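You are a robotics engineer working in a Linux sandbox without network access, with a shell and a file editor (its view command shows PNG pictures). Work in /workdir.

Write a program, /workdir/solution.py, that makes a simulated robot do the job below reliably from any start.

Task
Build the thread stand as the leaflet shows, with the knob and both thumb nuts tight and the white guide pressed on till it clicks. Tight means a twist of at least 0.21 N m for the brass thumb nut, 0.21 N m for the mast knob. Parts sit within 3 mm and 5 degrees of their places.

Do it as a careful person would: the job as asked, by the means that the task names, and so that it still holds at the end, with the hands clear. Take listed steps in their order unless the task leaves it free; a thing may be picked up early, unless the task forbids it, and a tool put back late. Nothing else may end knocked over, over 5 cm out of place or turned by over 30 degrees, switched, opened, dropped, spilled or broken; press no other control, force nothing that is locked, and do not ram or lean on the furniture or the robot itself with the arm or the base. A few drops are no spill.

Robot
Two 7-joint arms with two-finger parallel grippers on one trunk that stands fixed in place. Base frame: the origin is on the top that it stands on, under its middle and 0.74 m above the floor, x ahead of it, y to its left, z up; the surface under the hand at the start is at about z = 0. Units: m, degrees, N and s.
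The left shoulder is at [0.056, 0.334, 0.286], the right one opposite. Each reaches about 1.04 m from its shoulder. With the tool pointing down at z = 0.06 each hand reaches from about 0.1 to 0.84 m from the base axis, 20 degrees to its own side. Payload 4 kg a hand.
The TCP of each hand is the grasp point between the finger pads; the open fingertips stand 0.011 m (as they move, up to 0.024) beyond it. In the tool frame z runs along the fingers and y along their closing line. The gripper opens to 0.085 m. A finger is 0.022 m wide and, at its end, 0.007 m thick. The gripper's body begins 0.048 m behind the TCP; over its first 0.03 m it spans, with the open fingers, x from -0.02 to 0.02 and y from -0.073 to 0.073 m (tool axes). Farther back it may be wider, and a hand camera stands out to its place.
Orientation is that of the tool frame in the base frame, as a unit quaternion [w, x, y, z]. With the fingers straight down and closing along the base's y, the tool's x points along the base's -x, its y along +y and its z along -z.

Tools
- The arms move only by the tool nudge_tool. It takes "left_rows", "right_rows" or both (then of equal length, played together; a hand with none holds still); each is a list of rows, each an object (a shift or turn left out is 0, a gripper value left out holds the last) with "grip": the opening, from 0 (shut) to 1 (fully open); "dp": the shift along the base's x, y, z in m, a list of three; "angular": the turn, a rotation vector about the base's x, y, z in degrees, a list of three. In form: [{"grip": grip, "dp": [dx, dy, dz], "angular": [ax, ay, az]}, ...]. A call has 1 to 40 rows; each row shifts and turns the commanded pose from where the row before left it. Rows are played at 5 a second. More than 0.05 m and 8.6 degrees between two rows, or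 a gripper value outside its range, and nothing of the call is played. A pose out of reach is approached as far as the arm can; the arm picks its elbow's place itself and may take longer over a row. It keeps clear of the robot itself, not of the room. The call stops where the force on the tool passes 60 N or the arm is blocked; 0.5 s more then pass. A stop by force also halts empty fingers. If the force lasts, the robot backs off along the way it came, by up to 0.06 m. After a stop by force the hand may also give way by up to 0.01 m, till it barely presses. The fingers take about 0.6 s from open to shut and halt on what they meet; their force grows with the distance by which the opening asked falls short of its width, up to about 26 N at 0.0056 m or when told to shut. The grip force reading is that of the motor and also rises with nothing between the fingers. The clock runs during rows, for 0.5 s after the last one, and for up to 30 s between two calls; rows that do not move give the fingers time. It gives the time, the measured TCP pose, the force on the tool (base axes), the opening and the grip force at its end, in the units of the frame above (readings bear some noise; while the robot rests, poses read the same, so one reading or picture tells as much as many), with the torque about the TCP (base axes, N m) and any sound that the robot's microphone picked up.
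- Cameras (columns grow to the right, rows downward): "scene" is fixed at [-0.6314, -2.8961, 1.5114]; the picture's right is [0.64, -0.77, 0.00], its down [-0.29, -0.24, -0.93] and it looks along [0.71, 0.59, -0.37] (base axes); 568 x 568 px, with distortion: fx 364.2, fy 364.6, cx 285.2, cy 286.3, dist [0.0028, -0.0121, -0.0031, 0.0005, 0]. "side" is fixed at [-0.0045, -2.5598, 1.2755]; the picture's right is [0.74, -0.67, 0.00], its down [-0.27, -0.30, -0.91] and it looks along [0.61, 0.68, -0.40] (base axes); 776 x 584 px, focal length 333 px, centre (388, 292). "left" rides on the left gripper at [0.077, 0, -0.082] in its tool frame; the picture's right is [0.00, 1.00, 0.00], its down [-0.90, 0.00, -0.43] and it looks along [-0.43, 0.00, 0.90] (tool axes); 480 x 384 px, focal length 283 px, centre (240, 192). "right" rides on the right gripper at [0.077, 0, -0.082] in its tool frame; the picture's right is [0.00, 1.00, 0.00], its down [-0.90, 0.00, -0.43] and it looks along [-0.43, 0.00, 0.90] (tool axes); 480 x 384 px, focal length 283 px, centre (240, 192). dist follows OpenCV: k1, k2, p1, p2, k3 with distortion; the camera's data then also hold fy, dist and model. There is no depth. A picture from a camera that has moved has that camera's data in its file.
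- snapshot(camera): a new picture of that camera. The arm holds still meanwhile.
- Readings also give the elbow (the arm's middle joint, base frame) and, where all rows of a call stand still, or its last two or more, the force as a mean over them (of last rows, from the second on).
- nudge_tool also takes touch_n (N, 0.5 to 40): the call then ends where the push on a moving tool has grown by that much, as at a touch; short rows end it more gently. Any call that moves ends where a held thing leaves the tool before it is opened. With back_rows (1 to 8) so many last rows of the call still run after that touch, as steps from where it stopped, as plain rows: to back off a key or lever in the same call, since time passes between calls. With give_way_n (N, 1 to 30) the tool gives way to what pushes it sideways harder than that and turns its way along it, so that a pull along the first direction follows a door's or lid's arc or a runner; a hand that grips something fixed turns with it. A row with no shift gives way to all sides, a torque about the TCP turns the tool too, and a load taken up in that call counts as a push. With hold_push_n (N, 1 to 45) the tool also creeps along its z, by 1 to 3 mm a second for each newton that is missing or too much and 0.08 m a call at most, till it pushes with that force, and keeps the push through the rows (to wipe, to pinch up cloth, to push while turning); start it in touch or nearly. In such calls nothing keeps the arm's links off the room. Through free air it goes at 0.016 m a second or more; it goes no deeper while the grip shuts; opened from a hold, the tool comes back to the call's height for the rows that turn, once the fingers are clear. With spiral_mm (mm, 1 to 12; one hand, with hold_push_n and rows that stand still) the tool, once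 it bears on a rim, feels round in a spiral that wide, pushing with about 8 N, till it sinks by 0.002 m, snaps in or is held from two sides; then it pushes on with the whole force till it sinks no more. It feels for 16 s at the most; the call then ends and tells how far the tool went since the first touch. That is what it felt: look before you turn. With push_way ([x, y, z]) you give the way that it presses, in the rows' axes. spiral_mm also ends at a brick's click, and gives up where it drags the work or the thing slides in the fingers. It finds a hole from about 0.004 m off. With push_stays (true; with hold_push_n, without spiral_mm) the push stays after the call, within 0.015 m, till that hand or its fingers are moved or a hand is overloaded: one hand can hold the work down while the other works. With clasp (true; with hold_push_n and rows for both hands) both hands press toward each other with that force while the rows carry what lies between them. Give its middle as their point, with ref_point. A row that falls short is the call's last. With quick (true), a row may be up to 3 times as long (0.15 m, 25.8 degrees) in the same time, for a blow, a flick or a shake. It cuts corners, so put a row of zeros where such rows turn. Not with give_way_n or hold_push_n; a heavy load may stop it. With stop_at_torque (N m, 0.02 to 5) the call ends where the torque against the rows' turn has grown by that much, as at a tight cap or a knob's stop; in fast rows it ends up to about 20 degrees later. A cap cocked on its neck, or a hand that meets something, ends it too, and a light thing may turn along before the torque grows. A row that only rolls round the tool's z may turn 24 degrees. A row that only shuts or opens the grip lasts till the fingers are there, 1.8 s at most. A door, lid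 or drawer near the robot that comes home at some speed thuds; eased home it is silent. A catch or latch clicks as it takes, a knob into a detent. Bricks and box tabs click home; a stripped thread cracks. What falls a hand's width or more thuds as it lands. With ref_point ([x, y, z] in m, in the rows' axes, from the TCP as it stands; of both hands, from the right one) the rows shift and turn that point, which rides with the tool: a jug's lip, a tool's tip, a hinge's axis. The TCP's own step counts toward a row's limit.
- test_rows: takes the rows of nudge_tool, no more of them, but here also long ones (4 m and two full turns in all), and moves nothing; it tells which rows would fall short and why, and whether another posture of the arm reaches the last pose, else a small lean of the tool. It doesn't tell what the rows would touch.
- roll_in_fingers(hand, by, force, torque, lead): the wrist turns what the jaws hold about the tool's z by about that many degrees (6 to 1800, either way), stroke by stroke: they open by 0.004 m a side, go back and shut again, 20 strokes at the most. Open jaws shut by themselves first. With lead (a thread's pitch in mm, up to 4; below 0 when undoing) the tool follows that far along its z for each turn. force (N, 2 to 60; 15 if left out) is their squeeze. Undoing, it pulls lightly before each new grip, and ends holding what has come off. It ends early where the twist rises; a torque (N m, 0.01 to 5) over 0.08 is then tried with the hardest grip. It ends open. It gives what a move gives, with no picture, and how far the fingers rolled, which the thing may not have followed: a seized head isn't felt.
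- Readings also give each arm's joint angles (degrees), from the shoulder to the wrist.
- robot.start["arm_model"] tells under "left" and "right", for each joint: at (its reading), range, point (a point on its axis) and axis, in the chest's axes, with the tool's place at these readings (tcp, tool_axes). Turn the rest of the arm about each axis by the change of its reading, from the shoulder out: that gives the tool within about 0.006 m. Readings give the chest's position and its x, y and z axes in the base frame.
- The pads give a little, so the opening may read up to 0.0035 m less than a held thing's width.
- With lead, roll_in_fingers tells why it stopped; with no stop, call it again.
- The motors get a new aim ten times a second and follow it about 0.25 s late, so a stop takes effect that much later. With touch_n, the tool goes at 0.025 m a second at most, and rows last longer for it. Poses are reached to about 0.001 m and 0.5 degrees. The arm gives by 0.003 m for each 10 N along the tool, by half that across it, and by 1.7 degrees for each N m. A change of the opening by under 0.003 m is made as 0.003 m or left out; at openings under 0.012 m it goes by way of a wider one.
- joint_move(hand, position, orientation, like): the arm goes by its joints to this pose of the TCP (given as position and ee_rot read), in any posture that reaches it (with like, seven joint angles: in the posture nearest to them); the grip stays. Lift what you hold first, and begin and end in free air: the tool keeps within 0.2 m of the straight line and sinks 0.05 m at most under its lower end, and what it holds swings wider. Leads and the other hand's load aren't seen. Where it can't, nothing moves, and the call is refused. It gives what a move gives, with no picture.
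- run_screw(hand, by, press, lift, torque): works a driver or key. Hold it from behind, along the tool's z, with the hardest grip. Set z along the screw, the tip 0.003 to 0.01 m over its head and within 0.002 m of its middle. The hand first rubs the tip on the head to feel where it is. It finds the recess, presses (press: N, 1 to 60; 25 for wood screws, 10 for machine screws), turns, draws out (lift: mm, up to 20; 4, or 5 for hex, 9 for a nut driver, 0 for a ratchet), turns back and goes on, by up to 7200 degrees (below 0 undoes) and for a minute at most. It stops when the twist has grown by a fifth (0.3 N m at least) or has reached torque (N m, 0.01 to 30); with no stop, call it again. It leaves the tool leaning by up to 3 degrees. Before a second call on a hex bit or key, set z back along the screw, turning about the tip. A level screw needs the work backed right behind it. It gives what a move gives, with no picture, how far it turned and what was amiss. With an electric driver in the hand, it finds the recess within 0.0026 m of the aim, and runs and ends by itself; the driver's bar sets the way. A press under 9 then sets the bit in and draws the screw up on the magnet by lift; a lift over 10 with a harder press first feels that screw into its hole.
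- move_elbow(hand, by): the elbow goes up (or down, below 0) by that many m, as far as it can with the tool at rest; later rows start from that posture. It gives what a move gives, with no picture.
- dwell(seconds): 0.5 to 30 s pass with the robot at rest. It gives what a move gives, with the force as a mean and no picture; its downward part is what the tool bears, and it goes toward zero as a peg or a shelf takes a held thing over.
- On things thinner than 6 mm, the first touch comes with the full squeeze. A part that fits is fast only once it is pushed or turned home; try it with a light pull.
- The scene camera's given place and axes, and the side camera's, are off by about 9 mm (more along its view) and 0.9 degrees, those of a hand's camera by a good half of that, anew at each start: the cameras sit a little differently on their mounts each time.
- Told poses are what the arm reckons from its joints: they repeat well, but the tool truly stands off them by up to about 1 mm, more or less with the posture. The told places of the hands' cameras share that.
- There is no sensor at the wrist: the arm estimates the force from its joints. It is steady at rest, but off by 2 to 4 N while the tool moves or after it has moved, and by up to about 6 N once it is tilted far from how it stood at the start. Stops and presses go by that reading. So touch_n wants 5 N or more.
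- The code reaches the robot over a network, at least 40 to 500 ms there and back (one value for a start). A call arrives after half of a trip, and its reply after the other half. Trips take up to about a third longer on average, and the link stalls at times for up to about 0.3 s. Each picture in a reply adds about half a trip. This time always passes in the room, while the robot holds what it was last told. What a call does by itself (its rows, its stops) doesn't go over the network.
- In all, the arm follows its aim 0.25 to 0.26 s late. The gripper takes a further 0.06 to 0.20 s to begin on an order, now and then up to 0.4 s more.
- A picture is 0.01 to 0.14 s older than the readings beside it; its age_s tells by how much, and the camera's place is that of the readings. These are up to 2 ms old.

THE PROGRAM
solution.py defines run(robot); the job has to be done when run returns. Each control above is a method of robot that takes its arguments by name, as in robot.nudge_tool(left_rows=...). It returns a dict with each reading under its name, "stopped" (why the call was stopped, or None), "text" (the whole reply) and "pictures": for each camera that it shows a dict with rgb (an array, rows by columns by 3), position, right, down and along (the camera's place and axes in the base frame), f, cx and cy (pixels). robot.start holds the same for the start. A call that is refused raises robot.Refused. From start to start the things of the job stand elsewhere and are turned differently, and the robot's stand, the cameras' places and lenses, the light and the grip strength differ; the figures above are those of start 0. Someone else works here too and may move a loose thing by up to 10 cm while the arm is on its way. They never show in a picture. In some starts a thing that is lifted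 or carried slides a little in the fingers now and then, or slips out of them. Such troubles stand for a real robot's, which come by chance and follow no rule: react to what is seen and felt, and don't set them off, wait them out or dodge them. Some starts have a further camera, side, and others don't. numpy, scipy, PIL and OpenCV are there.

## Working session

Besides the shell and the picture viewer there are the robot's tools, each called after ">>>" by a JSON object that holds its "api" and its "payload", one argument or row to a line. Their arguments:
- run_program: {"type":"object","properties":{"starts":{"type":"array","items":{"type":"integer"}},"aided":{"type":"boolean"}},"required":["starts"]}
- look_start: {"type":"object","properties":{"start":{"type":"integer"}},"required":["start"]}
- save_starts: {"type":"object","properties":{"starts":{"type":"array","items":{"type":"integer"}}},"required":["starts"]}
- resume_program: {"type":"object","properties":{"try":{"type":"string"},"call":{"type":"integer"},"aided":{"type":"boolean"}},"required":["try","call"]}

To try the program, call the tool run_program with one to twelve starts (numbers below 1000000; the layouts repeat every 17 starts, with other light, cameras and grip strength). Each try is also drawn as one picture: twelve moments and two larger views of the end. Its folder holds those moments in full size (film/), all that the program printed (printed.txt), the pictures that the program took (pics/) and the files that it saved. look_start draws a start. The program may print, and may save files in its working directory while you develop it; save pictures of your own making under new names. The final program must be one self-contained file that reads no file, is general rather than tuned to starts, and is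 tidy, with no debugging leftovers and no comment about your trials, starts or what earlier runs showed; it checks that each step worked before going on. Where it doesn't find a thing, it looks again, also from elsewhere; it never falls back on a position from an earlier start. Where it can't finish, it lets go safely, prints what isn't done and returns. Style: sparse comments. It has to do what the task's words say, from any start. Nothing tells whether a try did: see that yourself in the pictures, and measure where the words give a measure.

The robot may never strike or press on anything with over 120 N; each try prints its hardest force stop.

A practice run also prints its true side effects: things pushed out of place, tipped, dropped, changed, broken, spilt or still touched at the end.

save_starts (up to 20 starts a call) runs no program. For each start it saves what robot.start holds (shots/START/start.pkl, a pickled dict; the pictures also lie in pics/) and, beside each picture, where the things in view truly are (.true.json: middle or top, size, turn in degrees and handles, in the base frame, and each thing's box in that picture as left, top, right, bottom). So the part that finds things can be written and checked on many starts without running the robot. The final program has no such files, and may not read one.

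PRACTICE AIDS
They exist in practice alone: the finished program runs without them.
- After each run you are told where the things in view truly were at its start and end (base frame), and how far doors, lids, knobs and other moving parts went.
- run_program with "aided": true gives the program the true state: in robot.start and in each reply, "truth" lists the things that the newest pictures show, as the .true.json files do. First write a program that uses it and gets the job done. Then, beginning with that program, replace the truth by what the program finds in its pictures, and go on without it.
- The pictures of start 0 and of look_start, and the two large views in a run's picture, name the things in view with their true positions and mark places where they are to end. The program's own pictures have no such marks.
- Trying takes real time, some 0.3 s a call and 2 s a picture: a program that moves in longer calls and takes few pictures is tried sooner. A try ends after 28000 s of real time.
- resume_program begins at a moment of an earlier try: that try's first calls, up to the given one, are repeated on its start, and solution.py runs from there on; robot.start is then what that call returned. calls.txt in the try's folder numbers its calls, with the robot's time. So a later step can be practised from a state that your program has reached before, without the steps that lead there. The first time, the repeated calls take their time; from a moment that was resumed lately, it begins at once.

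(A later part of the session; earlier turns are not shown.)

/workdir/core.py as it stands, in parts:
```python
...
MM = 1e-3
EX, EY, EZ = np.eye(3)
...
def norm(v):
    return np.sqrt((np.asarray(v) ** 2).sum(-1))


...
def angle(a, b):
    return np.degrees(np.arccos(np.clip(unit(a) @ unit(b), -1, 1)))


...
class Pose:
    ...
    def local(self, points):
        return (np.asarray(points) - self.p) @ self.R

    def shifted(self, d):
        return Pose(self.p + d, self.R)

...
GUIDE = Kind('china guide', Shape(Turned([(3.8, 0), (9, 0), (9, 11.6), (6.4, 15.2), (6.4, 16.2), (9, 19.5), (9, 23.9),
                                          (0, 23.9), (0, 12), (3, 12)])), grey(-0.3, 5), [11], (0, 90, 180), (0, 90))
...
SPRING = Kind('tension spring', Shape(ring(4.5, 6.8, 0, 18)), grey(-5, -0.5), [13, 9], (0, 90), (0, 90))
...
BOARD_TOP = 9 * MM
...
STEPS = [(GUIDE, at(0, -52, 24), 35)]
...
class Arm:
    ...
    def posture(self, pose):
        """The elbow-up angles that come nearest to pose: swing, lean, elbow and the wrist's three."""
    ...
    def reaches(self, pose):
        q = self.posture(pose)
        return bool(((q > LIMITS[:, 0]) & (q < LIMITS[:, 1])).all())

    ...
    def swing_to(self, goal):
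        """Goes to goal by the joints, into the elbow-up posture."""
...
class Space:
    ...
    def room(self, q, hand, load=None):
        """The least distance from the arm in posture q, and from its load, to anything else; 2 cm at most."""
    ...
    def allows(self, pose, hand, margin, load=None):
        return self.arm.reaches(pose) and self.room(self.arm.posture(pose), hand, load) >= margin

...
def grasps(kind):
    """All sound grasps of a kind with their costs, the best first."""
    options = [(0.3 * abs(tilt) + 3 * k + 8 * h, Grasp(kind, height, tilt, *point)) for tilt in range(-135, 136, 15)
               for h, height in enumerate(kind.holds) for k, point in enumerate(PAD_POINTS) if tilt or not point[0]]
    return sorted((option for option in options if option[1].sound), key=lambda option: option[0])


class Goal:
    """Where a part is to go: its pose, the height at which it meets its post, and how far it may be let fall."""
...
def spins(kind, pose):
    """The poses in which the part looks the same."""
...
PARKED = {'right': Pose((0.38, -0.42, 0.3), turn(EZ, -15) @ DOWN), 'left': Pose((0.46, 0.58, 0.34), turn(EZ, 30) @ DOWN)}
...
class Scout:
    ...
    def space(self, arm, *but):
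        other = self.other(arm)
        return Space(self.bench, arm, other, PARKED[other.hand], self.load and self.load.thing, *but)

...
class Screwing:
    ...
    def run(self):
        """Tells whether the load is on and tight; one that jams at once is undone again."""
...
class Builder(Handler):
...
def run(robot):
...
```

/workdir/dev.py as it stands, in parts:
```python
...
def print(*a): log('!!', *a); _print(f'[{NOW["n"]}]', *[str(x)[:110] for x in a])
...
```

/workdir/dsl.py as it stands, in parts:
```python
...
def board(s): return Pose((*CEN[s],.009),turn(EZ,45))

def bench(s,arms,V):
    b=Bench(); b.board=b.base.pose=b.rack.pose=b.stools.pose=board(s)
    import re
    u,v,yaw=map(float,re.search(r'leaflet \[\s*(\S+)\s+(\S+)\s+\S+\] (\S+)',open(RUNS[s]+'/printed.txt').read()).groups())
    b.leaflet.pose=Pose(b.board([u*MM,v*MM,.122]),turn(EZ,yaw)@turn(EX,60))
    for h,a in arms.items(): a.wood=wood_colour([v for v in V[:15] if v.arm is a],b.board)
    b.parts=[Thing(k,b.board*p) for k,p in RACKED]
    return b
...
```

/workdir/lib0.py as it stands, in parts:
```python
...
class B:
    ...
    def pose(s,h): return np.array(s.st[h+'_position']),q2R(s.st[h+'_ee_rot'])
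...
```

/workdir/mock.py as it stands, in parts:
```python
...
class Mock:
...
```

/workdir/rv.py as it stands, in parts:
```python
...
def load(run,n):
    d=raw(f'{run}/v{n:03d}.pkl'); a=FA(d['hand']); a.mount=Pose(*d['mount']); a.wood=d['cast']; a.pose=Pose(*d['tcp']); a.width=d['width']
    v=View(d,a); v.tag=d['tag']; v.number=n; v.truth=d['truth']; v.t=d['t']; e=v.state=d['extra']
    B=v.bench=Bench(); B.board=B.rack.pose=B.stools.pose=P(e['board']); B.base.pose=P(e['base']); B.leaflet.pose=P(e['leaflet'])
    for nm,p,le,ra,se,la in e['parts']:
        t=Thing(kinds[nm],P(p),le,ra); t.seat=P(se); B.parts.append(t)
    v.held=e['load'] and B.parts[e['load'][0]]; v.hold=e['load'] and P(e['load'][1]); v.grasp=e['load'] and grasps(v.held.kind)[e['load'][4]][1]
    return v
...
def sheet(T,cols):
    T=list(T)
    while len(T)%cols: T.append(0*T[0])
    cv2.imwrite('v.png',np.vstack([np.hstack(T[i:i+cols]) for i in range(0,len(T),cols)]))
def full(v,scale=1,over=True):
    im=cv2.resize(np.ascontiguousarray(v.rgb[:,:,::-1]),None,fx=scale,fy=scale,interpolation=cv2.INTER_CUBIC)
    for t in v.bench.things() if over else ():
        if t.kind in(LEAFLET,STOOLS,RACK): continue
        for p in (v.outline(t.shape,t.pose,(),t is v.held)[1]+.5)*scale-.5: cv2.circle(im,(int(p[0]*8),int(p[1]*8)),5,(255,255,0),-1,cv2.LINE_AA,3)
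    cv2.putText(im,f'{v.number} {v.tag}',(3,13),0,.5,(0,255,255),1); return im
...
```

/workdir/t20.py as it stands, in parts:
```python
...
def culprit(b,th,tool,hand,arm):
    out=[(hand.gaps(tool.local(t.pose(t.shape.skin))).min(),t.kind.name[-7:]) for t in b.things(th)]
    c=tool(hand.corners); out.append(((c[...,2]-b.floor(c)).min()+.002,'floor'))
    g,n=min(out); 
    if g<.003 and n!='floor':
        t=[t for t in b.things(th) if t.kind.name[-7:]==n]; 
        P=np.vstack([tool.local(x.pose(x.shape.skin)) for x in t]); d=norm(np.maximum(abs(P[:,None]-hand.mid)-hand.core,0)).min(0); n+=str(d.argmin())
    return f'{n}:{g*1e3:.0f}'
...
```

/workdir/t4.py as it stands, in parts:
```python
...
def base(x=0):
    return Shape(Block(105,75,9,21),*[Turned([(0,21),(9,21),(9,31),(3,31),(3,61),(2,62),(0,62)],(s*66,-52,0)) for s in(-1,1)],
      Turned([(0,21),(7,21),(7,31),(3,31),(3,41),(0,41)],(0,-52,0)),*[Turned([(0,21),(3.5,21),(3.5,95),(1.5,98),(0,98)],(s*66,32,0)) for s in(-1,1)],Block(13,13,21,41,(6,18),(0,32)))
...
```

>>> {"api": "run_program", "payload": {
  "starts": [1,2,5,9,12,13,15,16]
}}

```text
start 1: the program ran to its end; ended at 2033 s after 859 calls; force stops 0; side effects: none; picture: runs/018_start1/film.png
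truly, at the start (base frame, m): cone holder middle [0.273, -0.265, 0.027], turned -106.0 degrees; tension disc middle [0.422, -0.005, 0.021], turned 45.0 degrees; tension disc middle [0.378, -0.049, 0.021], turned 45.0 degrees; purple yarn cone middle [0.323, -0.004, 0.065], turned -130.0 degrees; tension spring middle [0.337, -0.09, 0.028], turned 45.0 degrees; cork pad middle [0.893, 0.211, 0.005], turned -53.0 degrees; tension disc middle [0.641, 0.214, 0.021], turned 45.0 degrees; cone holder middle [0.568, 0.452, 0.015], turned -114.0 degrees; tension disc middle [0.685, 0.258, 0.021], turned 45.0 degrees; tension spring middle [0.726, 0.299, 0.028], turned 45.0 degrees; green mast middle [0.343, -0.194, 0.075], turned 45.0 degrees; orange yarn cone middle [0.761, 0.482, 0.056], turned -106.0 degrees; silver mast middle [0.831, 0.293, 0.079], turned 45.0 degrees; guide arm middle [0.595, 0.041, 0.022], turned 45.0 degrees; china guide middle [0.491, 0.259, 0.018], turned 97.0 degrees; mast knob middle [0.697, 0.136, 0.021], turned -137.0 degrees
truly, at the end (base frame, m): cone holder middle [0.533, 0.196, 0.06], turned -107.0 degrees; tension disc middle [0.498, 0.045, 0.04], turned 51.0 degrees; purple yarn cone middle [0.441, 0.103, 0.089], turned -100.0 degrees; cone holder middle [0.44, 0.103, 0.06], turned -61.0 degrees; tension disc middle [0.592, 0.137, 0.04], turned 33.0 degrees; green mast middle [0.486, 0.151, 0.092], turned 44.0 degrees; orange yarn cone middle [0.533, 0.196, 0.089], turned -176.0 degrees; silver mast middle [0.486, 0.151, 0.206], turned -43.0 degrees; guide arm middle [0.486, 0.151, 0.262], turned 45.0 degrees; china guide middle [0.546, 0.091, 0.045], turned -74.0 degrees; mast knob middle [0.486, 0.151, 0.279], turned 47.0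 degrees; brass thumb nut middle [0.499, 0.044, 0.067], turned -120.0 degrees; brass thumb nut middle [0.592, 0.138, 0.067], turned 125.0 degrees; thread stand leaflet middle [0.298, 0.264, 0.133], turned 47.0 degrees
truly, parts that move: brown carton back bottom flap turns from 90 (shut) to 0 (open) degrees: 0 at the start, 0 to 0 on the way, 0 at the end; brown carton left bottom flap turns from 90 (shut) to 0 (open) degrees: 0 at the start, 0 to 0 on the way, 0 at the end
the right hand fell short: None
[380] the right hand fell short: None
[381] the right hand fell short: None
[382] the right hand fell short: None
[383] the right hand fell short: None
[384] the right hand fell short: None
[385] the right hand fell short: None
[386] the right hand fell short: None
[387] the right hand fell short: None
[388] the right hand fell short: None
[389] the right hand fell short: None
[390] the right hand fell short: None
[391] the right hand fell short: None
[392] the right hand fell short: None
[393] the right hand fell short: None
[394] the right hand fell short: None
[395] the right hand fell short: None
[396] the right hand fell short: None
[397] the right hand fell short: None
[398] the right hand fell short: None
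[399] the right hand fell short: None
[400] the right hand fell short: None
[401] the right hand fell short: None
[402] the right hand fell short: None
[403] the right hand fell short: None
[404] the right hand fell short: None
[405] the right hand fell short: None
[406] the right hand fell short: None
[407] the right hand fell short: None
[408] the right hand fell short: None
[409] the right hand fell short: None
[410] the right hand fell short: None
[411] the right hand fell short: None
[412] the right hand fell short: None
[413] the right hand fell short: None
[434] the cone holder is not to be found
[503] the grip on the cone holder is amiss
[522] the right hand fell short: None
[523] the right hand fell short: None
[524] the right hand fell short: None
[525] the right hand fell short: None
[530] the right hand fell short: None
[531] the right hand fell short: None
[532] the right hand fell short: None
[533] no free way for the left hand
[533] no free way for the left hand
[533] no free way for the left hand
[577] the grip on the cone holder is amiss
[594] the right hand fell short: None
[595] the right hand fell short: None
[596] the right hand fell short: None
[597] no free way for the left hand
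[597] no free way for the left hand
[597] no free way for the left hand
[598] the right hand fell short: None
[599] the right hand fell short: None
[600] the right hand fell short: None
[601] the right hand fell short: None
[602] the right hand fell short: None
[603] the right hand fell short: None
[605] the right hand fell short: None
[606] the right hand fell short: None
[656] the grip on the cone holder is amiss
[692] the cone holder does not go on
[789] the guide arm did not come up
[857] The thread stand is built.

start 2: the program ran to its end; ended at 1109 s after 445 calls; force stops 0; side effects: none; picture: runs/018_start2/film.png
truly, at the start (base frame, m): cone holder middle [0.276, 0.035, 0.036], turned 1.0 degrees; cork pad middle [0.407, -0.166, 0.014], turned -41.0 degrees; tension disc middle [0.422, -0.005, 0.021], turned 45.0 degrees; tension disc middle [0.378, -0.049, 0.021], turned 45.0 degrees; purple yarn cone middle [0.211, -0.182, 0.06], turned 168.0 degrees; tension spring middle [0.337, -0.09, 0.028], turned 45.0 degrees; cork pad middle [0.614, 0.363, 0.014], turned -142.0 degrees; tension disc middle [0.641, 0.214, 0.021], turned 45.0 degrees; cone holder middle [0.914, 0.259, 0.027], turned 12.0 degrees; tension disc middle [0.685, 0.258, 0.021], turned 45.0 degrees; tension spring middle [0.726, 0.299, 0.028], turned 45.0 degrees; green mast middle [0.343, -0.194, 0.075], turned 45.0 degrees; orange yarn cone middle [0.715, 0.438, 0.065], turned -43.0 degrees; silver mast middle [0.831, 0.293, 0.079], turned 45.0 degrees; guide arm middle [0.595, 0.041, 0.022], turned 45.0 degrees; china guide middle [0.495, 0.271, 0.018], turned 160.0 degrees
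truly, at the end (base frame, m): cork pad middle [0.441, 0.104, 0.028], turned -51.0 degrees; tension disc middle [0.5, 0.044, 0.04], turned 36.0 degrees; purple yarn cone middle [0.441, 0.104, 0.089], turned -100.0 degrees; cork pad middle [0.534, 0.197, 0.028], turned -176.0 degrees; cone holder middle [0.533, 0.197, 0.06], turned -61.0 degrees; tension disc middle [0.593, 0.138, 0.04], turned 28.0 degrees; green mast middle [0.487, 0.151, 0.092], turned 42.0 degrees; orange yarn cone middle [0.532, 0.197, 0.089], turned -23.0 degrees; silver mast middle [0.487, 0.151, 0.206], turned -135.0 degrees; guide arm middle [0.487, 0.15, 0.262], turned 45.0 degrees; china guide middle [0.547, 0.091, 0.045], turned -49.0 degrees; mast knob middle [0.487, 0.151, 0.279], turned 38.0 degrees; brass thumb nut middle [0.5, 0.045, 0.067], turned -136.0 degrees; brass thumb nut middle [0.593, 0.138, 0.067], turned -13.0 degrees; thread stand leaflet middle [0.313, 0.286, 0.133], turned 42.0 degrees
truly, parts that move: brown carton back bottom flap turns from 90 (shut) to 0 (open) degrees: 0 at the start, 0 to 0 on the way, 0 at the end; brown carton front bottom flap turns from 90 (shut) to 0 (open) degrees: 0 at the start, 0 to 0 on the way, 0 at the end; brown carton left bottom flap turns from 90 (shut) to 0 (open) degrees: 0 at the start, 0 to 0 on the way, 0 at the end
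[350] the green mast did not come up
[443] The thread stand is built.

start 5: the program ran to its end; ended at 1412 s after 525 calls; force stops 0; side effects: none; picture: runs/018_start5/film.png
truly, at the start (base frame, m): cone holder middle [0.117, -0.227, 0.027], turned -125.0 degrees; tension disc middle [0.351, -0.005, 0.021], turned 45.0 degrees; tension disc middle [0.308, -0.049, 0.021], turned 45.0 degrees; purple yarn cone middle [0.102, -0.099, 0.065], turned 87.0 degrees; cork pad middle [0.833, 0.332, 0.01], turned 164.0 degrees; tension disc middle [0.571, 0.214, 0.021], turned 45.0 degrees; cone holder middle [0.79, 0.163, 0.027], turned 10.0 degrees; tension disc middle [0.614, 0.258, 0.021], turned 45.0 degrees; tension spring middle [0.655, 0.299, 0.028], turned 45.0 degrees; green mast middle [0.272, -0.194, 0.075], turned 45.0 degrees; orange yarn cone middle [0.693, 0.106, 0.056], turned -59.0 degrees; silver mast middle [0.76, 0.293, 0.079], turned 45.0 degrees; guide arm middle [0.525, 0.041, 0.022], turned 45.0 degrees; china guide middle [0.305, 0.137, 0.018], turned 158.0 degrees; mast knob middle [0.496, 0.274, 0.021], turned -134.0 degrees; brass thumb nut middle [0.624, 0.4, 0.016], turned -96.0 degrees
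truly, at the end (base frame, m): cone holder middle [0.369, 0.104, 0.06], turned -54.0 degrees; cork pad middle [0.369, 0.104, 0.028], turned 63.0 degrees; tension disc middle [0.429, 0.045, 0.04], turned 15.0 degrees; purple yarn cone middle [0.369, 0.103, 0.089], turned 138.0 degrees; tension disc middle [0.522, 0.138, 0.04], turned 18.0 degrees; green mast middle [0.416, 0.151, 0.092], turned 45.0 degrees; orange yarn cone middle [0.462, 0.196, 0.089], turned 0.0 degrees; silver mast middle [0.416, 0.151, 0.206], turned 137.0 degrees; guide arm middle [0.416, 0.151, 0.262], turned 44.0 degrees; china guide middle [0.475, 0.092, 0.045], turned -68.0 degrees; mast knob middle [0.416, 0.151, 0.279], turned 113.0 degrees; brass thumb nut middle [0.429, 0.045, 0.067], turned 171.0 degrees; brass thumb nut middle [0.522, 0.138, 0.067], turned 77.0 degrees; thread stand leaflet middle [0.269, 0.299, 0.133], turned 45.0 degrees
truly, parts that move: brown carton back bottom flap turns from 90 (shut) to 0 (open) degrees: 0 at the start, 0 to 0 on the way, 0 at the end; brown carton left bottom flap turns from 90 (shut) to 0 (open) degrees: 0 at the start, 0 to 0 on the way, 0 at the end
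[230] the grip on the brass thumb nut is amiss
[419] the silver mast does not go on
[523] The thread stand is built.

start 9: the program ran to its end; ended at 484 s after 64 calls; force stops 0; side effects: none; picture: runs/018_start9/film.png
truly, at the start (base frame, m): cone holder middle [0.392, -0.081, 0.036], turned -164.0 degrees; cork pad middle [0.201, -0.189, 0.005], turned -159.0 degrees; tension disc middle [0.387, 0.03, 0.021], turned 45.0 degrees; tension disc middle [0.343, -0.013, 0.021], turned 45.0 degrees; purple yarn cone middle [0.15, -0.034, 0.065], turned -133.0 degrees; cork pad middle [0.745, 0.146, 0.005], turned -13.0 degrees; tension disc middle [0.606, 0.25, 0.021], turned 45.0 degrees; cone holder middle [0.691, 0.257, 0.036], turned 129.0 degrees; tension disc middle [0.65, 0.293, 0.021], turned 45.0 degrees; tension spring middle [0.691, 0.334, 0.028], turned 45.0 degrees; green mast middle [0.308, -0.159, 0.075], turned 45.0 degrees; orange yarn cone middle [0.504, 0.506, 0.056], turned 52.0 degrees; silver mast middle [0.795, 0.329, 0.079], turned 45.0 degrees; guide arm middle [0.56, 0.076, 0.022], turned 45.0 degrees; china guide middle [0.353, 0.183, 0.018], turned 74.0 degrees; mast knob middle [0.547, 0.337, 0.021], turned -75.0 degrees
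truly, at the end (base frame, m): cone holder middle [0.392, -0.081, 0.036], turned -164.0 degrees; cork pad middle [0.201, -0.189, 0.005], turned -159.0 degrees; tension disc middle [0.387, 0.03, 0.021], turned 45.0 degrees; tension disc middle [0.343, -0.013, 0.021], turned 45.0 degrees; purple yarn cone middle [0.15, -0.034, 0.065], turned -133.0 degrees; tension spring middle [0.302, -0.054, 0.028], turned 45.0 degrees; cork pad middle [0.745, 0.146, 0.005], turned -13.0 degrees; tension disc middle [0.606, 0.25, 0.021], turned 45.0 degrees; cone holder middle [0.691, 0.257, 0.036], turned 129.0 degrees; tension disc middle [0.65, 0.293, 0.021], turned 45.0 degrees; green mast middle [0.308, -0.159, 0.075], turned 45.0 degrees; orange yarn cone middle [0.504, 0.506, 0.056], turned 52.0 degrees; silver mast middle [0.795, 0.329, 0.079], turned 45.0 degrees; guide arm middle [0.56, 0.076, 0.022], turned 45.0 degrees; china guide middle [0.353, 0.183, 0.018], turned 74.0 degrees; mast knob middle [0.547, 0.337, 0.021], turned -75.0 degrees
[40] there is no way to take the china guide
[42] there is no way to take the china guide
[44] there is no way to take the china guide
[46] there is no way to take the china guide
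[48] there is no way to take the china guide
[50] there is no way to take the china guide
[52] there is no way to take the china guide
[54] there is no way to take the china guide
[56] there is no way to take the china guide
[58] there is no way to take the china guide
[60] there is no way to take the china guide
[62] there is no way to take the china guide
[62] Stopped: the china guide could not be fitted. Not done: china guide, tension disc, tension disc, tension disc, tension disc, tension spring, tension spring, brass thu

start 12: the program ran to its end; ended at 753 s after 198 calls; force stops 0; side effects: none; picture: runs/018_start12/film.png
truly, at the start (base frame, m): cone holder middle [0.117, -0.178, 0.019], turned -56.0 degrees; purple yarn cone middle [0.246, 0.0, 0.065], turned 1.0 degrees; cork pad middle [0.741, 0.443, 0.005], turned 0.0 degrees; tension disc middle [0.571, 0.214, 0.021], turned 45.0 degrees; cone holder middle [0.81, 0.276, 0.036], turned 178.0 degrees; tension disc middle [0.614, 0.258, 0.021], turned 45.0 degrees; green mast middle [0.272, -0.194, 0.075], turned 45.0 degrees; orange yarn cone middle [0.468, 0.525, 0.056], turned -173.0 degrees; silver mast middle [0.76, 0.293, 0.079], turned 45.0 degrees; guide arm middle [0.525, 0.041, 0.022], turned 45.0 degrees; mast knob middle [0.494, 0.294, 0.021], turned -33.0 degrees; brass thumb nut middle [0.538, -0.054, 0.007], turned 100.0 degrees; thread stand leaflet middle [0.294, 0.307, 0.133], turned 44.0 degrees
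truly, at the end (base frame, m): cone holder middle [0.117, -0.178, 0.019], turned -56.0 degrees; cork pad middle [0.095, -0.22, 0.005], turned -143.0 degrees; purple yarn cone middle [0.246, 0.0, 0.065], turned 2.0 degrees; cork pad middle [0.741, 0.443, 0.005], turned 0.0 degrees; cone holder middle [0.81, 0.277, 0.036], turned 178.0 degrees; tension spring middle [0.618, 0.203, 0.015], turned 72.0 degrees; green mast middle [0.272, -0.194, 0.075], turned 45.0 degrees; silver mast middle [0.76, 0.293, 0.079], turned 45.0 degrees; guide arm middle [0.525, 0.041, 0.022], turned 45.0 degrees; brass thumb nut middle [0.294, -0.123, 0.016], turned -173.0 degrees; thread stand leaflet middle [0.294, 0.307, 0.133], turned 44.0 degrees
truly, parts that move: brown carton back bottom flap turns from 90 (shut) to 0 (open) degrees: 0 at the start, 0 to 0 on the way, 0 at the end; brown carton left bottom flap turns from 90 (shut) to 0 (open) degrees: 0 at the start, 0 to 0 on the way, 0 at the end
[148] the left hand fell short: stopped in row 7 (left hand): the held thing left the tool; the commanded pose is no
[156] there is no way to take the tension spring
[160] there is no way to take the tension spring
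[164] there is no way to take the tension spring
[168] there is no way to take the tension spring
[172] there is no way to take the tension spring
[176] there is no way to take the tension spring
[180] there is no way to take the tension spring
[184] there is no way to take the tension spring
[188] there is no way to take the tension spring
[192] there is no way to take the tension spring
[196] there is no way to take the tension spring
[196] Stopped: the tension spring could not be fitted. Not done: tension spring, brass thumb nut, brass thumb nut, cork pad, cork pad, cone holder, cone holder, purple yarn co

start 13: the program ran to its end; ended at 997 s after 406 calls; force stops 0; side effects: none; picture: runs/018_start13/film.png
truly, at the start (base frame, m): cone holder middle [0.173, -0.009, 0.036], turned -155.0 degrees; cork pad middle [0.358, -0.095, 0.014], turned -167.0 degrees; purple yarn cone middle [0.054, -0.12, 0.023], turned -61.0 degrees; cork pad middle [0.666, 0.529, 0.013], turned 49.0 degrees; tension disc middle [0.606, 0.25, 0.021], turned 45.0 degrees; tension disc middle [0.65, 0.293, 0.021], turned 45.0 degrees; tension spring middle [0.691, 0.334, 0.028], turned 45.0 degrees; green mast middle [0.308, -0.159, 0.075], turned 45.0 degrees; orange yarn cone middle [0.737, 0.443, 0.065], turned -179.0 degrees; silver mast middle [0.795, 0.329, 0.079], turned 45.0 degrees; guide arm middle [0.56, 0.076, 0.022], turned 45.0 degrees; mast knob middle [0.555, 0.315, 0.021], turned 45.0 degrees; brass thumb nut middle [0.781, 0.286, 0.016], turned -111.0 degrees; thread stand leaflet middle [0.266, 0.295, 0.133], turned 44.0 degrees; thread stand base middle [0.474, 0.163, 0.054], turned 45.0 degrees
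truly, at the end (base frame, m): cone holder middle [0.403, 0.139, 0.06], turned 142.0 degrees; tension disc middle [0.463, 0.08, 0.04], turned 15.0 degrees; purple yarn cone middle [0.403, 0.139, 0.089], turned -67.0 degrees; cork pad middle [0.498, 0.232, 0.028], turned 5.0 degrees; tension disc middle [0.556, 0.172, 0.04], turned 22.0 degrees; green mast middle [0.451, 0.186, 0.092], turned 44.0 degrees; orange yarn cone middle [0.497, 0.233, 0.089], turned 101.0 degrees; silver mast middle [0.451, 0.186, 0.206], turned 45.0 degrees; guide arm middle [0.451, 0.186, 0.262], turned 45.0 degrees; china guide middle [0.51, 0.126, 0.045], turned -40.0 degrees; mast knob middle [0.451, 0.186, 0.279], turned 52.0 degrees; brass thumb nut middle [0.463, 0.08, 0.067], turned -165.0 degrees; brass thumb nut middle [0.557, 0.172, 0.067], turned -22.0 degrees; thread stand leaflet middle [0.266, 0.295, 0.133], turned 44.0 degrees
truly, parts that move: brown carton back bottom flap turns from 90 (shut) to 0 (open) degrees: 0 at the start, 0 to 0 on the way, 0 at the end; brown carton left bottom flap turns from 90 (shut) to 0 (open) degrees: 0 at the start, 0 to 0 on the way, 0 at the end
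[404] The thread stand is built.

start 15: the program ran to its end; ended at 1058 s after 449 calls; force stops 0; side effects: none; picture: runs/018_start15/film.png
truly, at the start (base frame, m): cone holder middle [0.262, -0.078, 0.036], turned 48.0 degrees; cork pad middle [0.39, -0.162, 0.014], turned -116.0 degrees; tension disc middle [0.387, -0.04, 0.021], turned 45.0 degrees; tension disc middle [0.343, -0.084, 0.021], turned 45.0 degrees; purple yarn cone middle [0.106, -0.191, 0.056], turned -85.0 degrees; cork pad middle [0.557, -0.132, 0.005], turned -110.0 degrees; tension disc middle [0.606, 0.179, 0.021], turned 45.0 degrees; cone holder middle [0.607, 0.332, 0.036], turned -115.0 degrees; tension disc middle [0.65, 0.223, 0.021], turned 45.0 degrees; tension spring middle [0.691, 0.264, 0.028], turned 45.0 degrees; green mast middle [0.308, -0.23, 0.075], turned 45.0 degrees; orange yarn cone middle [0.809, 0.103, 0.056], turned -38.0 degrees; silver mast middle [0.795, 0.258, 0.079], turned 45.0 degrees; guide arm middle [0.56, 0.006, 0.022], turned 45.0 degrees; china guide middle [0.333, 0.039, 0.018], turned 39.0 degrees; mast knob middle [0.676, 0.124, 0.021], turned 87.0 degrees
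truly, at the end (base frame, m): cork pad middle [0.405, 0.068, 0.028], turned -103.0 degrees; tension disc middle [0.464, 0.009, 0.04], turned 68.0 degrees; purple yarn cone middle [0.404, 0.069, 0.089], turned -85.0 degrees; cork pad middle [0.498, 0.161, 0.028], turned -57.0 degrees; cone holder middle [0.497, 0.161, 0.06], turned -133.0 degrees; tension disc middle [0.557, 0.102, 0.04], turned 23.0 degrees; green mast middle [0.451, 0.115, 0.092], turned 133.0 degrees; orange yarn cone middle [0.497, 0.161, 0.089], turned 1.0 degrees; silver mast middle [0.451, 0.115, 0.206], turned 45.0 degrees; guide arm middle [0.451, 0.115, 0.262], turned 45.0 degrees; china guide middle [0.51, 0.055, 0.045], turned 6.0 degrees; mast knob middle [0.451, 0.115, 0.279], turned 151.0 degrees; brass thumb nut middle [0.464, 0.009, 0.067], turned 173.0 degrees; brass thumb nut middle [0.557, 0.102, 0.067], turned -116.0 degrees
truly, parts that move: brown carton back bottom flap turns from 90 (shut) to 0 (open) degrees: 0 at the start, 0 to 0 on the way, 0 at the end; brown carton back wall turns from 90 (shut) to 0 (open) degrees: 178 at the start, 178 to 178 on the way, 178 at the end; brown carton left bottom flap turns from 90 (shut) to 0 (open) degrees: 0 at the start, 0 to 0 on the way, 0 at the end
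[447] The thread stand is built.

start 16: the program ran to its end; ended at 1211 s after 463 calls; force stops 0; side effects: none; picture: runs/018_start16/film.png
truly, at the start (base frame, m): cone holder middle [0.152, -0.173, 0.015], turned 129.0 degrees; cork pad middle [0.423, -0.11, 0.014], turned 109.0 degrees; tension disc middle [0.387, 0.03, 0.021], turned 45.0 degrees; tension disc middle [0.343, -0.013, 0.021], turned 45.0 degrees; purple yarn cone middle [0.214, -0.278, 0.024], turned 128.0 degrees; cork pad middle [0.54, -0.079, 0.005], turned -30.0 degrees; tension disc middle [0.606, 0.25, 0.021], turned 45.0 degrees; cone holder middle [0.572, 0.397, 0.036], turned -52.0 degrees; tension disc middle [0.65, 0.293, 0.021], turned 45.0 degrees; tension spring middle [0.691, 0.334, 0.028], turned 45.0 degrees; green mast middle [0.308, -0.159, 0.075], turned 45.0 degrees; orange yarn cone middle [0.699, 0.408, 0.065], turned -42.0 degrees; silver mast middle [0.795, 0.329, 0.079], turned 45.0 degrees; guide arm middle [0.56, 0.076, 0.022], turned 45.0 degrees; china guide middle [0.429, 0.269, 0.018], turned -141.0 degrees; mast knob middle [0.531, 0.301, 0.021], turned -103.0 degrees
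truly, at the end (base frame, m): cone holder middle [0.499, 0.232, 0.06], turned -70.0 degrees; cork pad middle [0.405, 0.139, 0.028], turned 155.0 degrees; tension disc middle [0.464, 0.079, 0.035], turned 54.0 degrees; tension disc middle [0.464, 0.08, 0.04], turned 16.0 degrees; purple yarn cone middle [0.404, 0.138, 0.089], turned 150.0 degrees; cork pad middle [0.498, 0.232, 0.028], turned 47.0 degrees; tension disc middle [0.557, 0.173, 0.035], turned 46.0 degrees; cone holder middle [0.405, 0.139, 0.06], turned -61.0 degrees; tension disc middle [0.557, 0.173, 0.04], turned 23.0 degrees; green mast middle [0.452, 0.186, 0.092], turned 133.0 degrees; orange yarn cone middle [0.499, 0.232, 0.089], turned -22.0 degrees; silver mast middle [0.452, 0.186, 0.206], turned 136.0 degrees; guide arm middle [0.452, 0.185, 0.262], turned 45.0 degrees; china guide middle [0.511, 0.126, 0.045], turned -64.0 degrees; mast knob middle [0.452, 0.186, 0.279], turned -21.0 degrees; brass thumb nut middle [0.464, 0.08, 0.067], turned -91.0 degrees
truly, parts that move: brown carton left bottom flap turns from 90 (shut) to 0 (open) degrees: 0 at the start, 0 to 0 on the way, 0 at the end; brown carton back bottom flap turns from 90 (shut) to 0 (open) degrees: 0 at the start, 0 to 0 on the way, 0 at the end
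[461] The thread stand is built.
```

```bash
cd /workdir
ls -l --time-style=+%H:%M runs/018_start*/log.txt runs/018_start*/film.png runs/018_start*/v001.pkl | awk '{print $6,$7}' | tr '\n' ' '; echo; sed -n '/take_stock/,$p' runs/018_start9/log.txt | cut -c1-420 | head -12;  sed -n '/STEP 6/,$p' runs/018_start12/log.txt | cut -c1-150 | head -36; export OMP_NUM_THREADS=1; cat > mv.py <<'E'
"""mv.py cols scale run:n ... (negative n: no overlay)"""
from rv import *
T=[]
for a in sys.argv[3:]:
    r,n=a.split(':'); T.append(full(load('runs/'+r.replace('s','_start'),abs(int(n))),float(sys.argv[2]),int(n)>0))
sheet(T,int(sys.argv[1]))
E
```

```text
00:00 runs/018_start1/film.png 01:28 runs/018_start1/log.txt 00:31 runs/018_start1/v001.pkl 00:00 runs/018_start12/film.png 01:15 runs/018_start12/log.txt 00:32 runs/018_start12/v001.pkl 00:00 runs/018_start13/film.png 01:09 runs/018_start13/log.txt 00:31 runs/018_start13/v001.pkl 00:00 runs/018_start15/film.png 01:13 runs/018_start15/log.txt 00:31 runs/018_start15/v001.pkl 00:00 runs/018_start16/film.png 01:14 runs/018_start16/log.txt 00:31 runs/018_start16/v001.pkl 00:00 runs/018_start2/film.png 01:12 runs/018_start2/log.txt 00:32 runs/018_start2/v001.pkl 00:00 runs/018_start5/film.png 01:21 runs/018_start5/log.txt 00:32 runs/018_start5/v001.pkl 00:00 runs/018_start9/film.png 00:45 runs/018_start9/log.txt 00:31 runs/018_start9/v001.pkl 
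 take_stock: ['purple yarn cone [-367.5, 90.2, 57.3] t0 s0.77', 'orange yarn cone [264.5, 220.0, 49.7] t0 s0.69', 'mast knob [176.3, 71.5, 11.6] t1 s0.82', 'cone holder [220.2, -87.1, 27.8] t2 s0.76', 'cone holder [-229.5, -114.8, 27.1] t0 s0.64', 'brass thumb nut [-311.5, -12.9, 7.7] t1 s0.88', 'brass thumb nut [415.6, -146.5, -1.2] t0 s0.78', 'cork pad [-441.2, -55.2, -3.8] t1 s0.91', 'cork pad [178.9, -203.6, -2.7
STEP 0 china guide after call 37 t76.8 cpu 18
   #38 t96.3 l12 [286.0, 303.3, 331.4] F[0.7, -0.3, -0.2] w85.3 J3,7 12,6 e0.68  
   #39 t102.2 r22 [-78.4, 74.1, 113.4] F[0.1, 0.1, 1.2] w85.3 J3,7 -4,60 e0.58  
   view 16 #40 look_at
 check: True china guide [-71.1, 100.5, 8.7] t89 s0.74 
 plan: none (13s)
 plan: none (13s)
 plan: none (13s)
!! there is no way to take the china guide
   #41 t133.5 r1 [-78.7, 74.2, 114.6] F[0.4, 0.4, 0.6] w85.3 J3,7 -4,60 e0.58  
   view 17 #42 look_at
STEP 6 tension spring after call 139 t285.7 cpu 48
   #140 t290.4 r18 [-427.9, -346.0, 290.9] F[0.6, 2.1, -0.7] w22.4 J3,7 42,6 e0.71  
   #141 t293.2 l11 [267.8, -5.1, 118.8] F[1.5, -1.0, -0.2] w85.2 J3,7 -3,27 e0.59  
   view 44 #142 look_at
 check: True tension spring [275.0, -30.6, 18.8] t2 s0.00 
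 plan: left cost 34 tilt 0 tool [0.0, 0.0, 27.5] w 13.5 to [66.0, -52.0, 32.8] (3s)
   #143 t297.5 l2 [274.7, -32.3, 81.6] F[-0.6, 1.3, 0.0] w28.0 J3,7 -5,33 e0.55  
   view 45 #144 take
 pinpoint: [0.8, 0.4, -0.7] 0.8deg like 0.73 
   #145 t300.7 l12 [275.2, -31.8, 36.3] F[0.6, 0.9, 0.4] w28.0 J3,7 -4,32 e0.53 {'touch_n': 9} 
   #146 t301.9 l1 [275.3, -31.8, 36.4] F[0.7, 0.8, 0.7] w13.6 J3,7 -4,32 e0.53  
   #147 t303.2 l4 [275.3, -31.8, 67.1] F[-0.8, -0.2, 1.4] w13.6 J3,7 -4,33 e0.54  
   #148 t305.1 l8 [110.4, -56.9, 151.1] F[-1.4, -1.3, 1.1] w0.0 J3,7 -6,18 e0.62  {'stopped': 'row 7 (: the held thing left the tool; the commanded po
!! the left hand fell short: stopped in row 7 (left hand): the held thing left the tool; the commanded pose is now the measured one
   #149 t306.3 l1 [110.4, -57.1, 151.3] F[-1.2, -1.7, 0.9] w28.0 J3,7 -6,18 e0.62  
   #150 t307.5 l3 [110.4, -56.9, 181.1] F[0.7, 0.5, 0.7] w28.0 J3,7 -6,18 e0.63  
   #151 t309.3 l5 [275.7, -39.4, 228.1] F[-0.2, 0.2, 0.8] w85.2 J3,7 -7,39 e0.59  
   view 46 #152 look_at
 seek: tension spring [180.0, -73.1, 5.3] t90 s0.51 
   #153 t311.2 l4 [193.7, -49.3, 108.4] F[-0.9, 0.7, 0.4] w85.2 J3,7 -14,56 e0.59  
   view 47 #154 look_at
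 check: False tension spring [180.6, -73.5, 5.7] t87 s0.57 
   #155 t315.0 l13 [180.2, -74.0, 112.7] F[-0.4, -0.4, 0.7] w85.2 J3,7 -30,118 e0.60  
   view 48 #156 look_at
 check: False tension spring [180.5, -73.3, 5.1] t91 s0.58 
 plan: none (32s)
 plan: none (32s)
 plan: none (32s)
 plan: none (31s)
 plan: none (31s)
!! there is no way to take the tension spring
   #157 t346.7 l5 [208.3, -72.9, 107.1] F[0.5, 0.8, 0.5] w85.2 J3,7 -28,109 e0.55  
   view 49 #158 look_at
 check: False tension spring [180.7, -73.6, 4.9] t91 s0.60 
   #159 t355.0 l36 [181.3, -74.2, 110.1] F[0.1, -0.8, 0.4] w85.2 J3,7 31,-112 e0.60  
   view 50 #160 look_at
```

```bash
cd /workdir; export OMP_NUM_THREADS=1; python3 mv.py 3 1 018s9:16 018s12:46 018s12:48; cat t20.py | head -40
```

```text
from dsl import *
import mock,time,collections
kinds={k.name:k for k in LOOSE+[r[0] for r in RACKED]}
def setup(s):
    arms,V=views(RUNS[s],15); b=bench(s,arms,V)
    b.parts=[Thing(kinds[n],Pose(p,R)) for n,p,R in pickle.load(open(f'found{s}.pkl','rb'))[0]]
    S=Scout(mock.Mock(s)); S.bench=b
    for a in S.arms.values(): a.aim=PARKED[a.hand]; a.joints[6]=a.side*a.posture(a.aim)[5]
    return S,b
def culprit(b,th,tool,hand,arm):
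    out=[(hand.gaps(tool.local(t.pose(t.shape.skin))).min(),t.kind.name[-7:]) for t in b.things(th)]
    c=tool(hand.corners); out.append(((c[...,2]-b.floor(c)).min()+.002,'floor'))
    g,n=min(out); 
    if g<.003 and n!='floor':
        t=[t for t in b.things(th) if t.kind.name[-7:]==n]; 
        P=np.vstack([tool.local(x.pose(x.shape.skin)) for x in t]); d=norm(np.maximum(abs(P[:,None]-hand.mid)-hand.core,0)).min(0); n+=str(d.argmin())
    return f'{n}:{g*1e3:.0f}'
def why(s,kind,uv,tilts,point=(0,4.5),h=0):
    S,b=setup(s); th=min([t for t in b.parts if t.kind is kind],key=lambda t:norm(b.board.local(t.middle)[:2]-np.array(uv)*MM))
    print('s',s,kind.name,'axis',np.round(b.board.R.T@th.pose.z,2),np.round(b.board.local(th.middle)/MM))
    for tilt in tilts:
        g=Grasp(kind,kind.holds[h],tilt,*point); line=f' t{tilt} {"" if g.sound else "unsound"}'; c=collections.Counter()
        for a in S.arms.values():
            sp=S.space(a,th)
            for k,p in enumerate(spins(kind,th.pose)):
                tool=p*g.tool
                if angle(tool.z,-EZ)>70 or abs(tool.R[2,1])>.7: continue
                q=a.posture(tool)
                if not a.reaches(tool): c[a.hand[0]+'J%d'%np.argmax((q<=LIMITS[:,0])|(q>=LIMITS[:,1]))]+=1; continue
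                r=sp.room(q,g.taking)
                if r<.003: x=culprit(b,th,tool,g.taking,None); c[a.hand[0]+' '+(x.split(':')[0] if int(x.split(':')[1])<=3 else 'robot')]+=1
                elif not all(sp.allows(tool.shifted(d),g.taking,.003) for d in(-g.back*tool.z,.03*EZ)): c[a.hand[0]+' way']+=1
                else: c[a.hand[0]+' OK']+=1
        print(line,dict(c))
if __name__=='__main__':
    why(2,HOLDER,(379,-193),(-45,-30,30,45),(0,7),1)
    why(12,PAD,(-490,-2),(-30,-15,0,15,30),(0,3))
    why(12,HOLDER,(-445,13),(-90,-60,60,90),(0,7),1)
    why(13,PURPLE,(-496,98),(-90,-60,60,90),(0,10))
    why(16,PURPLE,(-495,-129),(-90,-60,60,90),(0,10))
```

View /workdir/v.png

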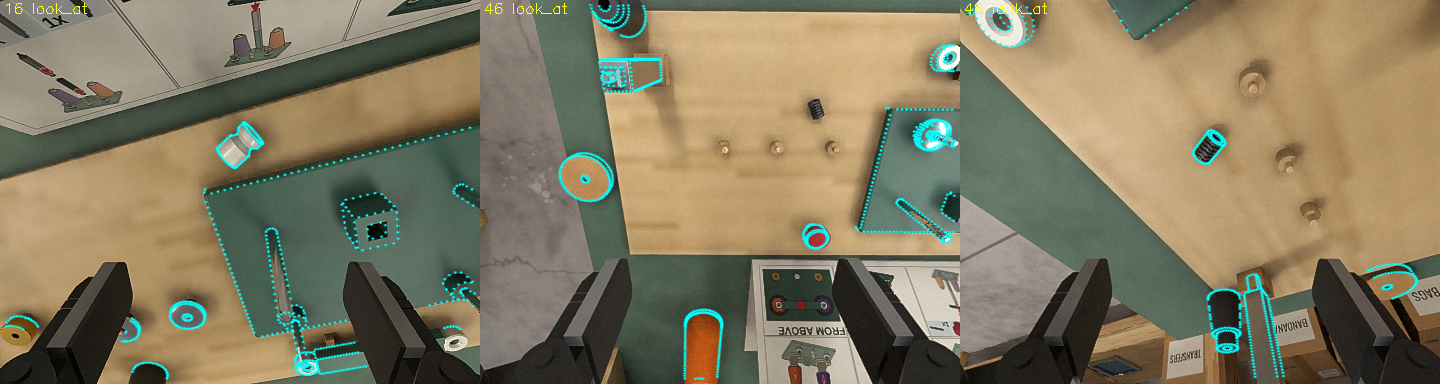

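```bash
cd /workdir; export OMP_NUM_THREADS=1; cat > wy.py <<'E'
"""replay planning from a logged view: B,th=scene('018s9',17,GUIDE)"""
from rv import *
import mock,time,collections
from t20 import culprit
def scene(run,n,kind=None,uv=(0,0)):
    v=load('runs/'+run.replace('s','_start'),n); B=Builder(mock.Mock(0)); B.bench=v.bench; B.view=v
    for a in B.arms.values(): a.swing_to(PARKED[a.hand])
    B.built=[B.bench.parts[i] for i in v.state['built']]
    if not kind: return B
    return B,min([t for t in B.bench.parts if t.kind is kind and not t.seat and t.pose],key=lambda t:norm(B.bench.board.local(t.middle)[:2]-np.array(uv)*MM))
def goal_of(B,k): kind,place,entry=STEPS[k]; return Goal(B.bench.base.pose*place,BOARD_TOP+entry*MM)
def why(B,th,pose=None,hand='taking',clear=.003,tilts=None):
    b=B.bench; kind=th.kind; pose=pose or th.pose; spaces=[B.space(a,th) for a in B.arms.values()]
    for tilt in tilts or range(-135,136,15):
        G=[g for c,g in grasps(kind) if g.tilt==tilt]; c=collections.Counter(); best=-1
        for g in G:
            H=getattr(g,hand)
            for sp in spaces:
                a=sp.arm
                for p in spins(kind,pose):
                    tool=p*g.tool
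                    if angle(tool.z,-EZ)>70 or abs(tool.R[2,1])>.7 or not a.reaches(tool): continue
                    r=sp.room(a.posture(tool),H); best=max(best,r)
                    if r<clear: x=culprit(b,th,tool,H,None); c[(x.split(':')[0] if int(x.split(':')[1])<=clear*1e3 else 'robot')]+=1
                    elif not all(sp.allows(tool.shifted(d),H,clear) for d in(-g.back*tool.z,.03*EZ)): c['way']+=1
                    else: c[a.hand[0]+'OK']+=1
        if c or not G: print(' t',tilt,len(G),f'best {best*1e3:.1f}',dict(c.most_common(3)),{k:x for k,x in c.items() if 'OK' in k})
E
cat > tt.py <<'E'
from wy import *
B,th=scene('018s9',17,GUIDE); print(np.round(B.bench.board.R.T@th.pose.z,2), np.round(B.bench.board.local(B.bench.leaflet.pose.p)*1e3)); why(B,th,tilts=range(-135,136,15))
B,th=scene('018s12',49,SPRING); why(B,th,tilts=(-90,-60,-45,-30,30,45,60,90)); print('release'); why(B,th,goal_of(B,6).pose,'letting_go',.001,tilts=(-60,-45,-30,0,30,45,60))
E
python3 tt.py
```

```text
[0.88 0.48 0.02] [  2. 215. 122.]
 t -135 11 best 2.5 {'floor': 173, 'base7': 2, 'base4': 1} {}
 t -120 11 best 2.5 {'floor': 183, 'base7': 4, 'base5': 2} {}
 t -105 11 best 2.5 {'floor': 160, 'base7': 5} {}
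 t -90 11 best 1.8 {'floor': 128, 'base5': 3, 'leaflet3': 1} {}
 t -75 11 best 1.2 {'floor': 106, 'base5': 3, 'leaflet2': 1} {}
 t -60 11 best 0.0 {'floor': 49, 'base4': 6} {}
 t -45 11 best 0.0 {'floor': 72, 'base4': 2} {}
 t -30 11 best 0.0 {'floor': 76, 'base5': 1} {}
 t 30 11 best -9.4 {'floor': 99} {}
 t 45 11 best 0.0 {'floor': 86, 'base0': 4, 'leaflet7': 3} {}
 t 60 11 best 0.0 {'floor': 60, 'base0': 7, 'leaflet7': 4} {}
 t 75 11 best 1.2 {'floor': 129, 'leaflet7': 10, 'base1': 6} {}
 t 90 11 best 1.8 {'floor': 145, 'base1': 6, 'leaflet7': 3} {}
 t 105 11 best 2.5 {'floor': 160, 'base3': 5} {}
 t 120 11 best 2.5 {'floor': 173, 'base3': 3, 'base1': 2} {}
 t 135 11 best 0.0 {'floor': 153, 'base3': 1} {}
 t -90 22 best 1.8 {'floor': 212} {}
 t -60 22 best -9.7 {'floor': 2} {}
 t 60 22 best -9.7 {'floor': 2} {}
 t 90 22 best 5.5 {'floor': 269, 'lOK': 9} {'lOK': 9}
release
 t -60 22 best 3.9 {'floor': 373, 'base7': 94, 'ide arm11': 88} {'rOK': 35, 'lOK': 18}
 t -45 22 best 3.9 {'on disc0': 305, 'base3': 111, 'rOK': 109} {'rOK': 109, 'lOK': 96}
 t -30 22 best 3.9 {'lOK': 400, 'on disc0': 382, 'rOK': 278} {'rOK': 278, 'lOK': 400}
 t 0 10 best 3.9 {'rOK': 306, 'lOK': 297, 'on disc0': 67} {'rOK': 306, 'lOK': 297}
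 t 30 22 best 3.9 {'lOK': 396, 'on disc0': 359, 'rOK': 278} {'rOK': 278, 'lOK': 396}
 t 45 22 best 3.9 {'on disc0': 380, 'rOK': 130, 'lOK': 106} {'rOK': 130, 'lOK': 106}
 t 60 22 best 3.9 {'on disc0': 139, 'base7': 96, 'a guide6': 54} {'rOK': 53, 'lOK': 19}
```

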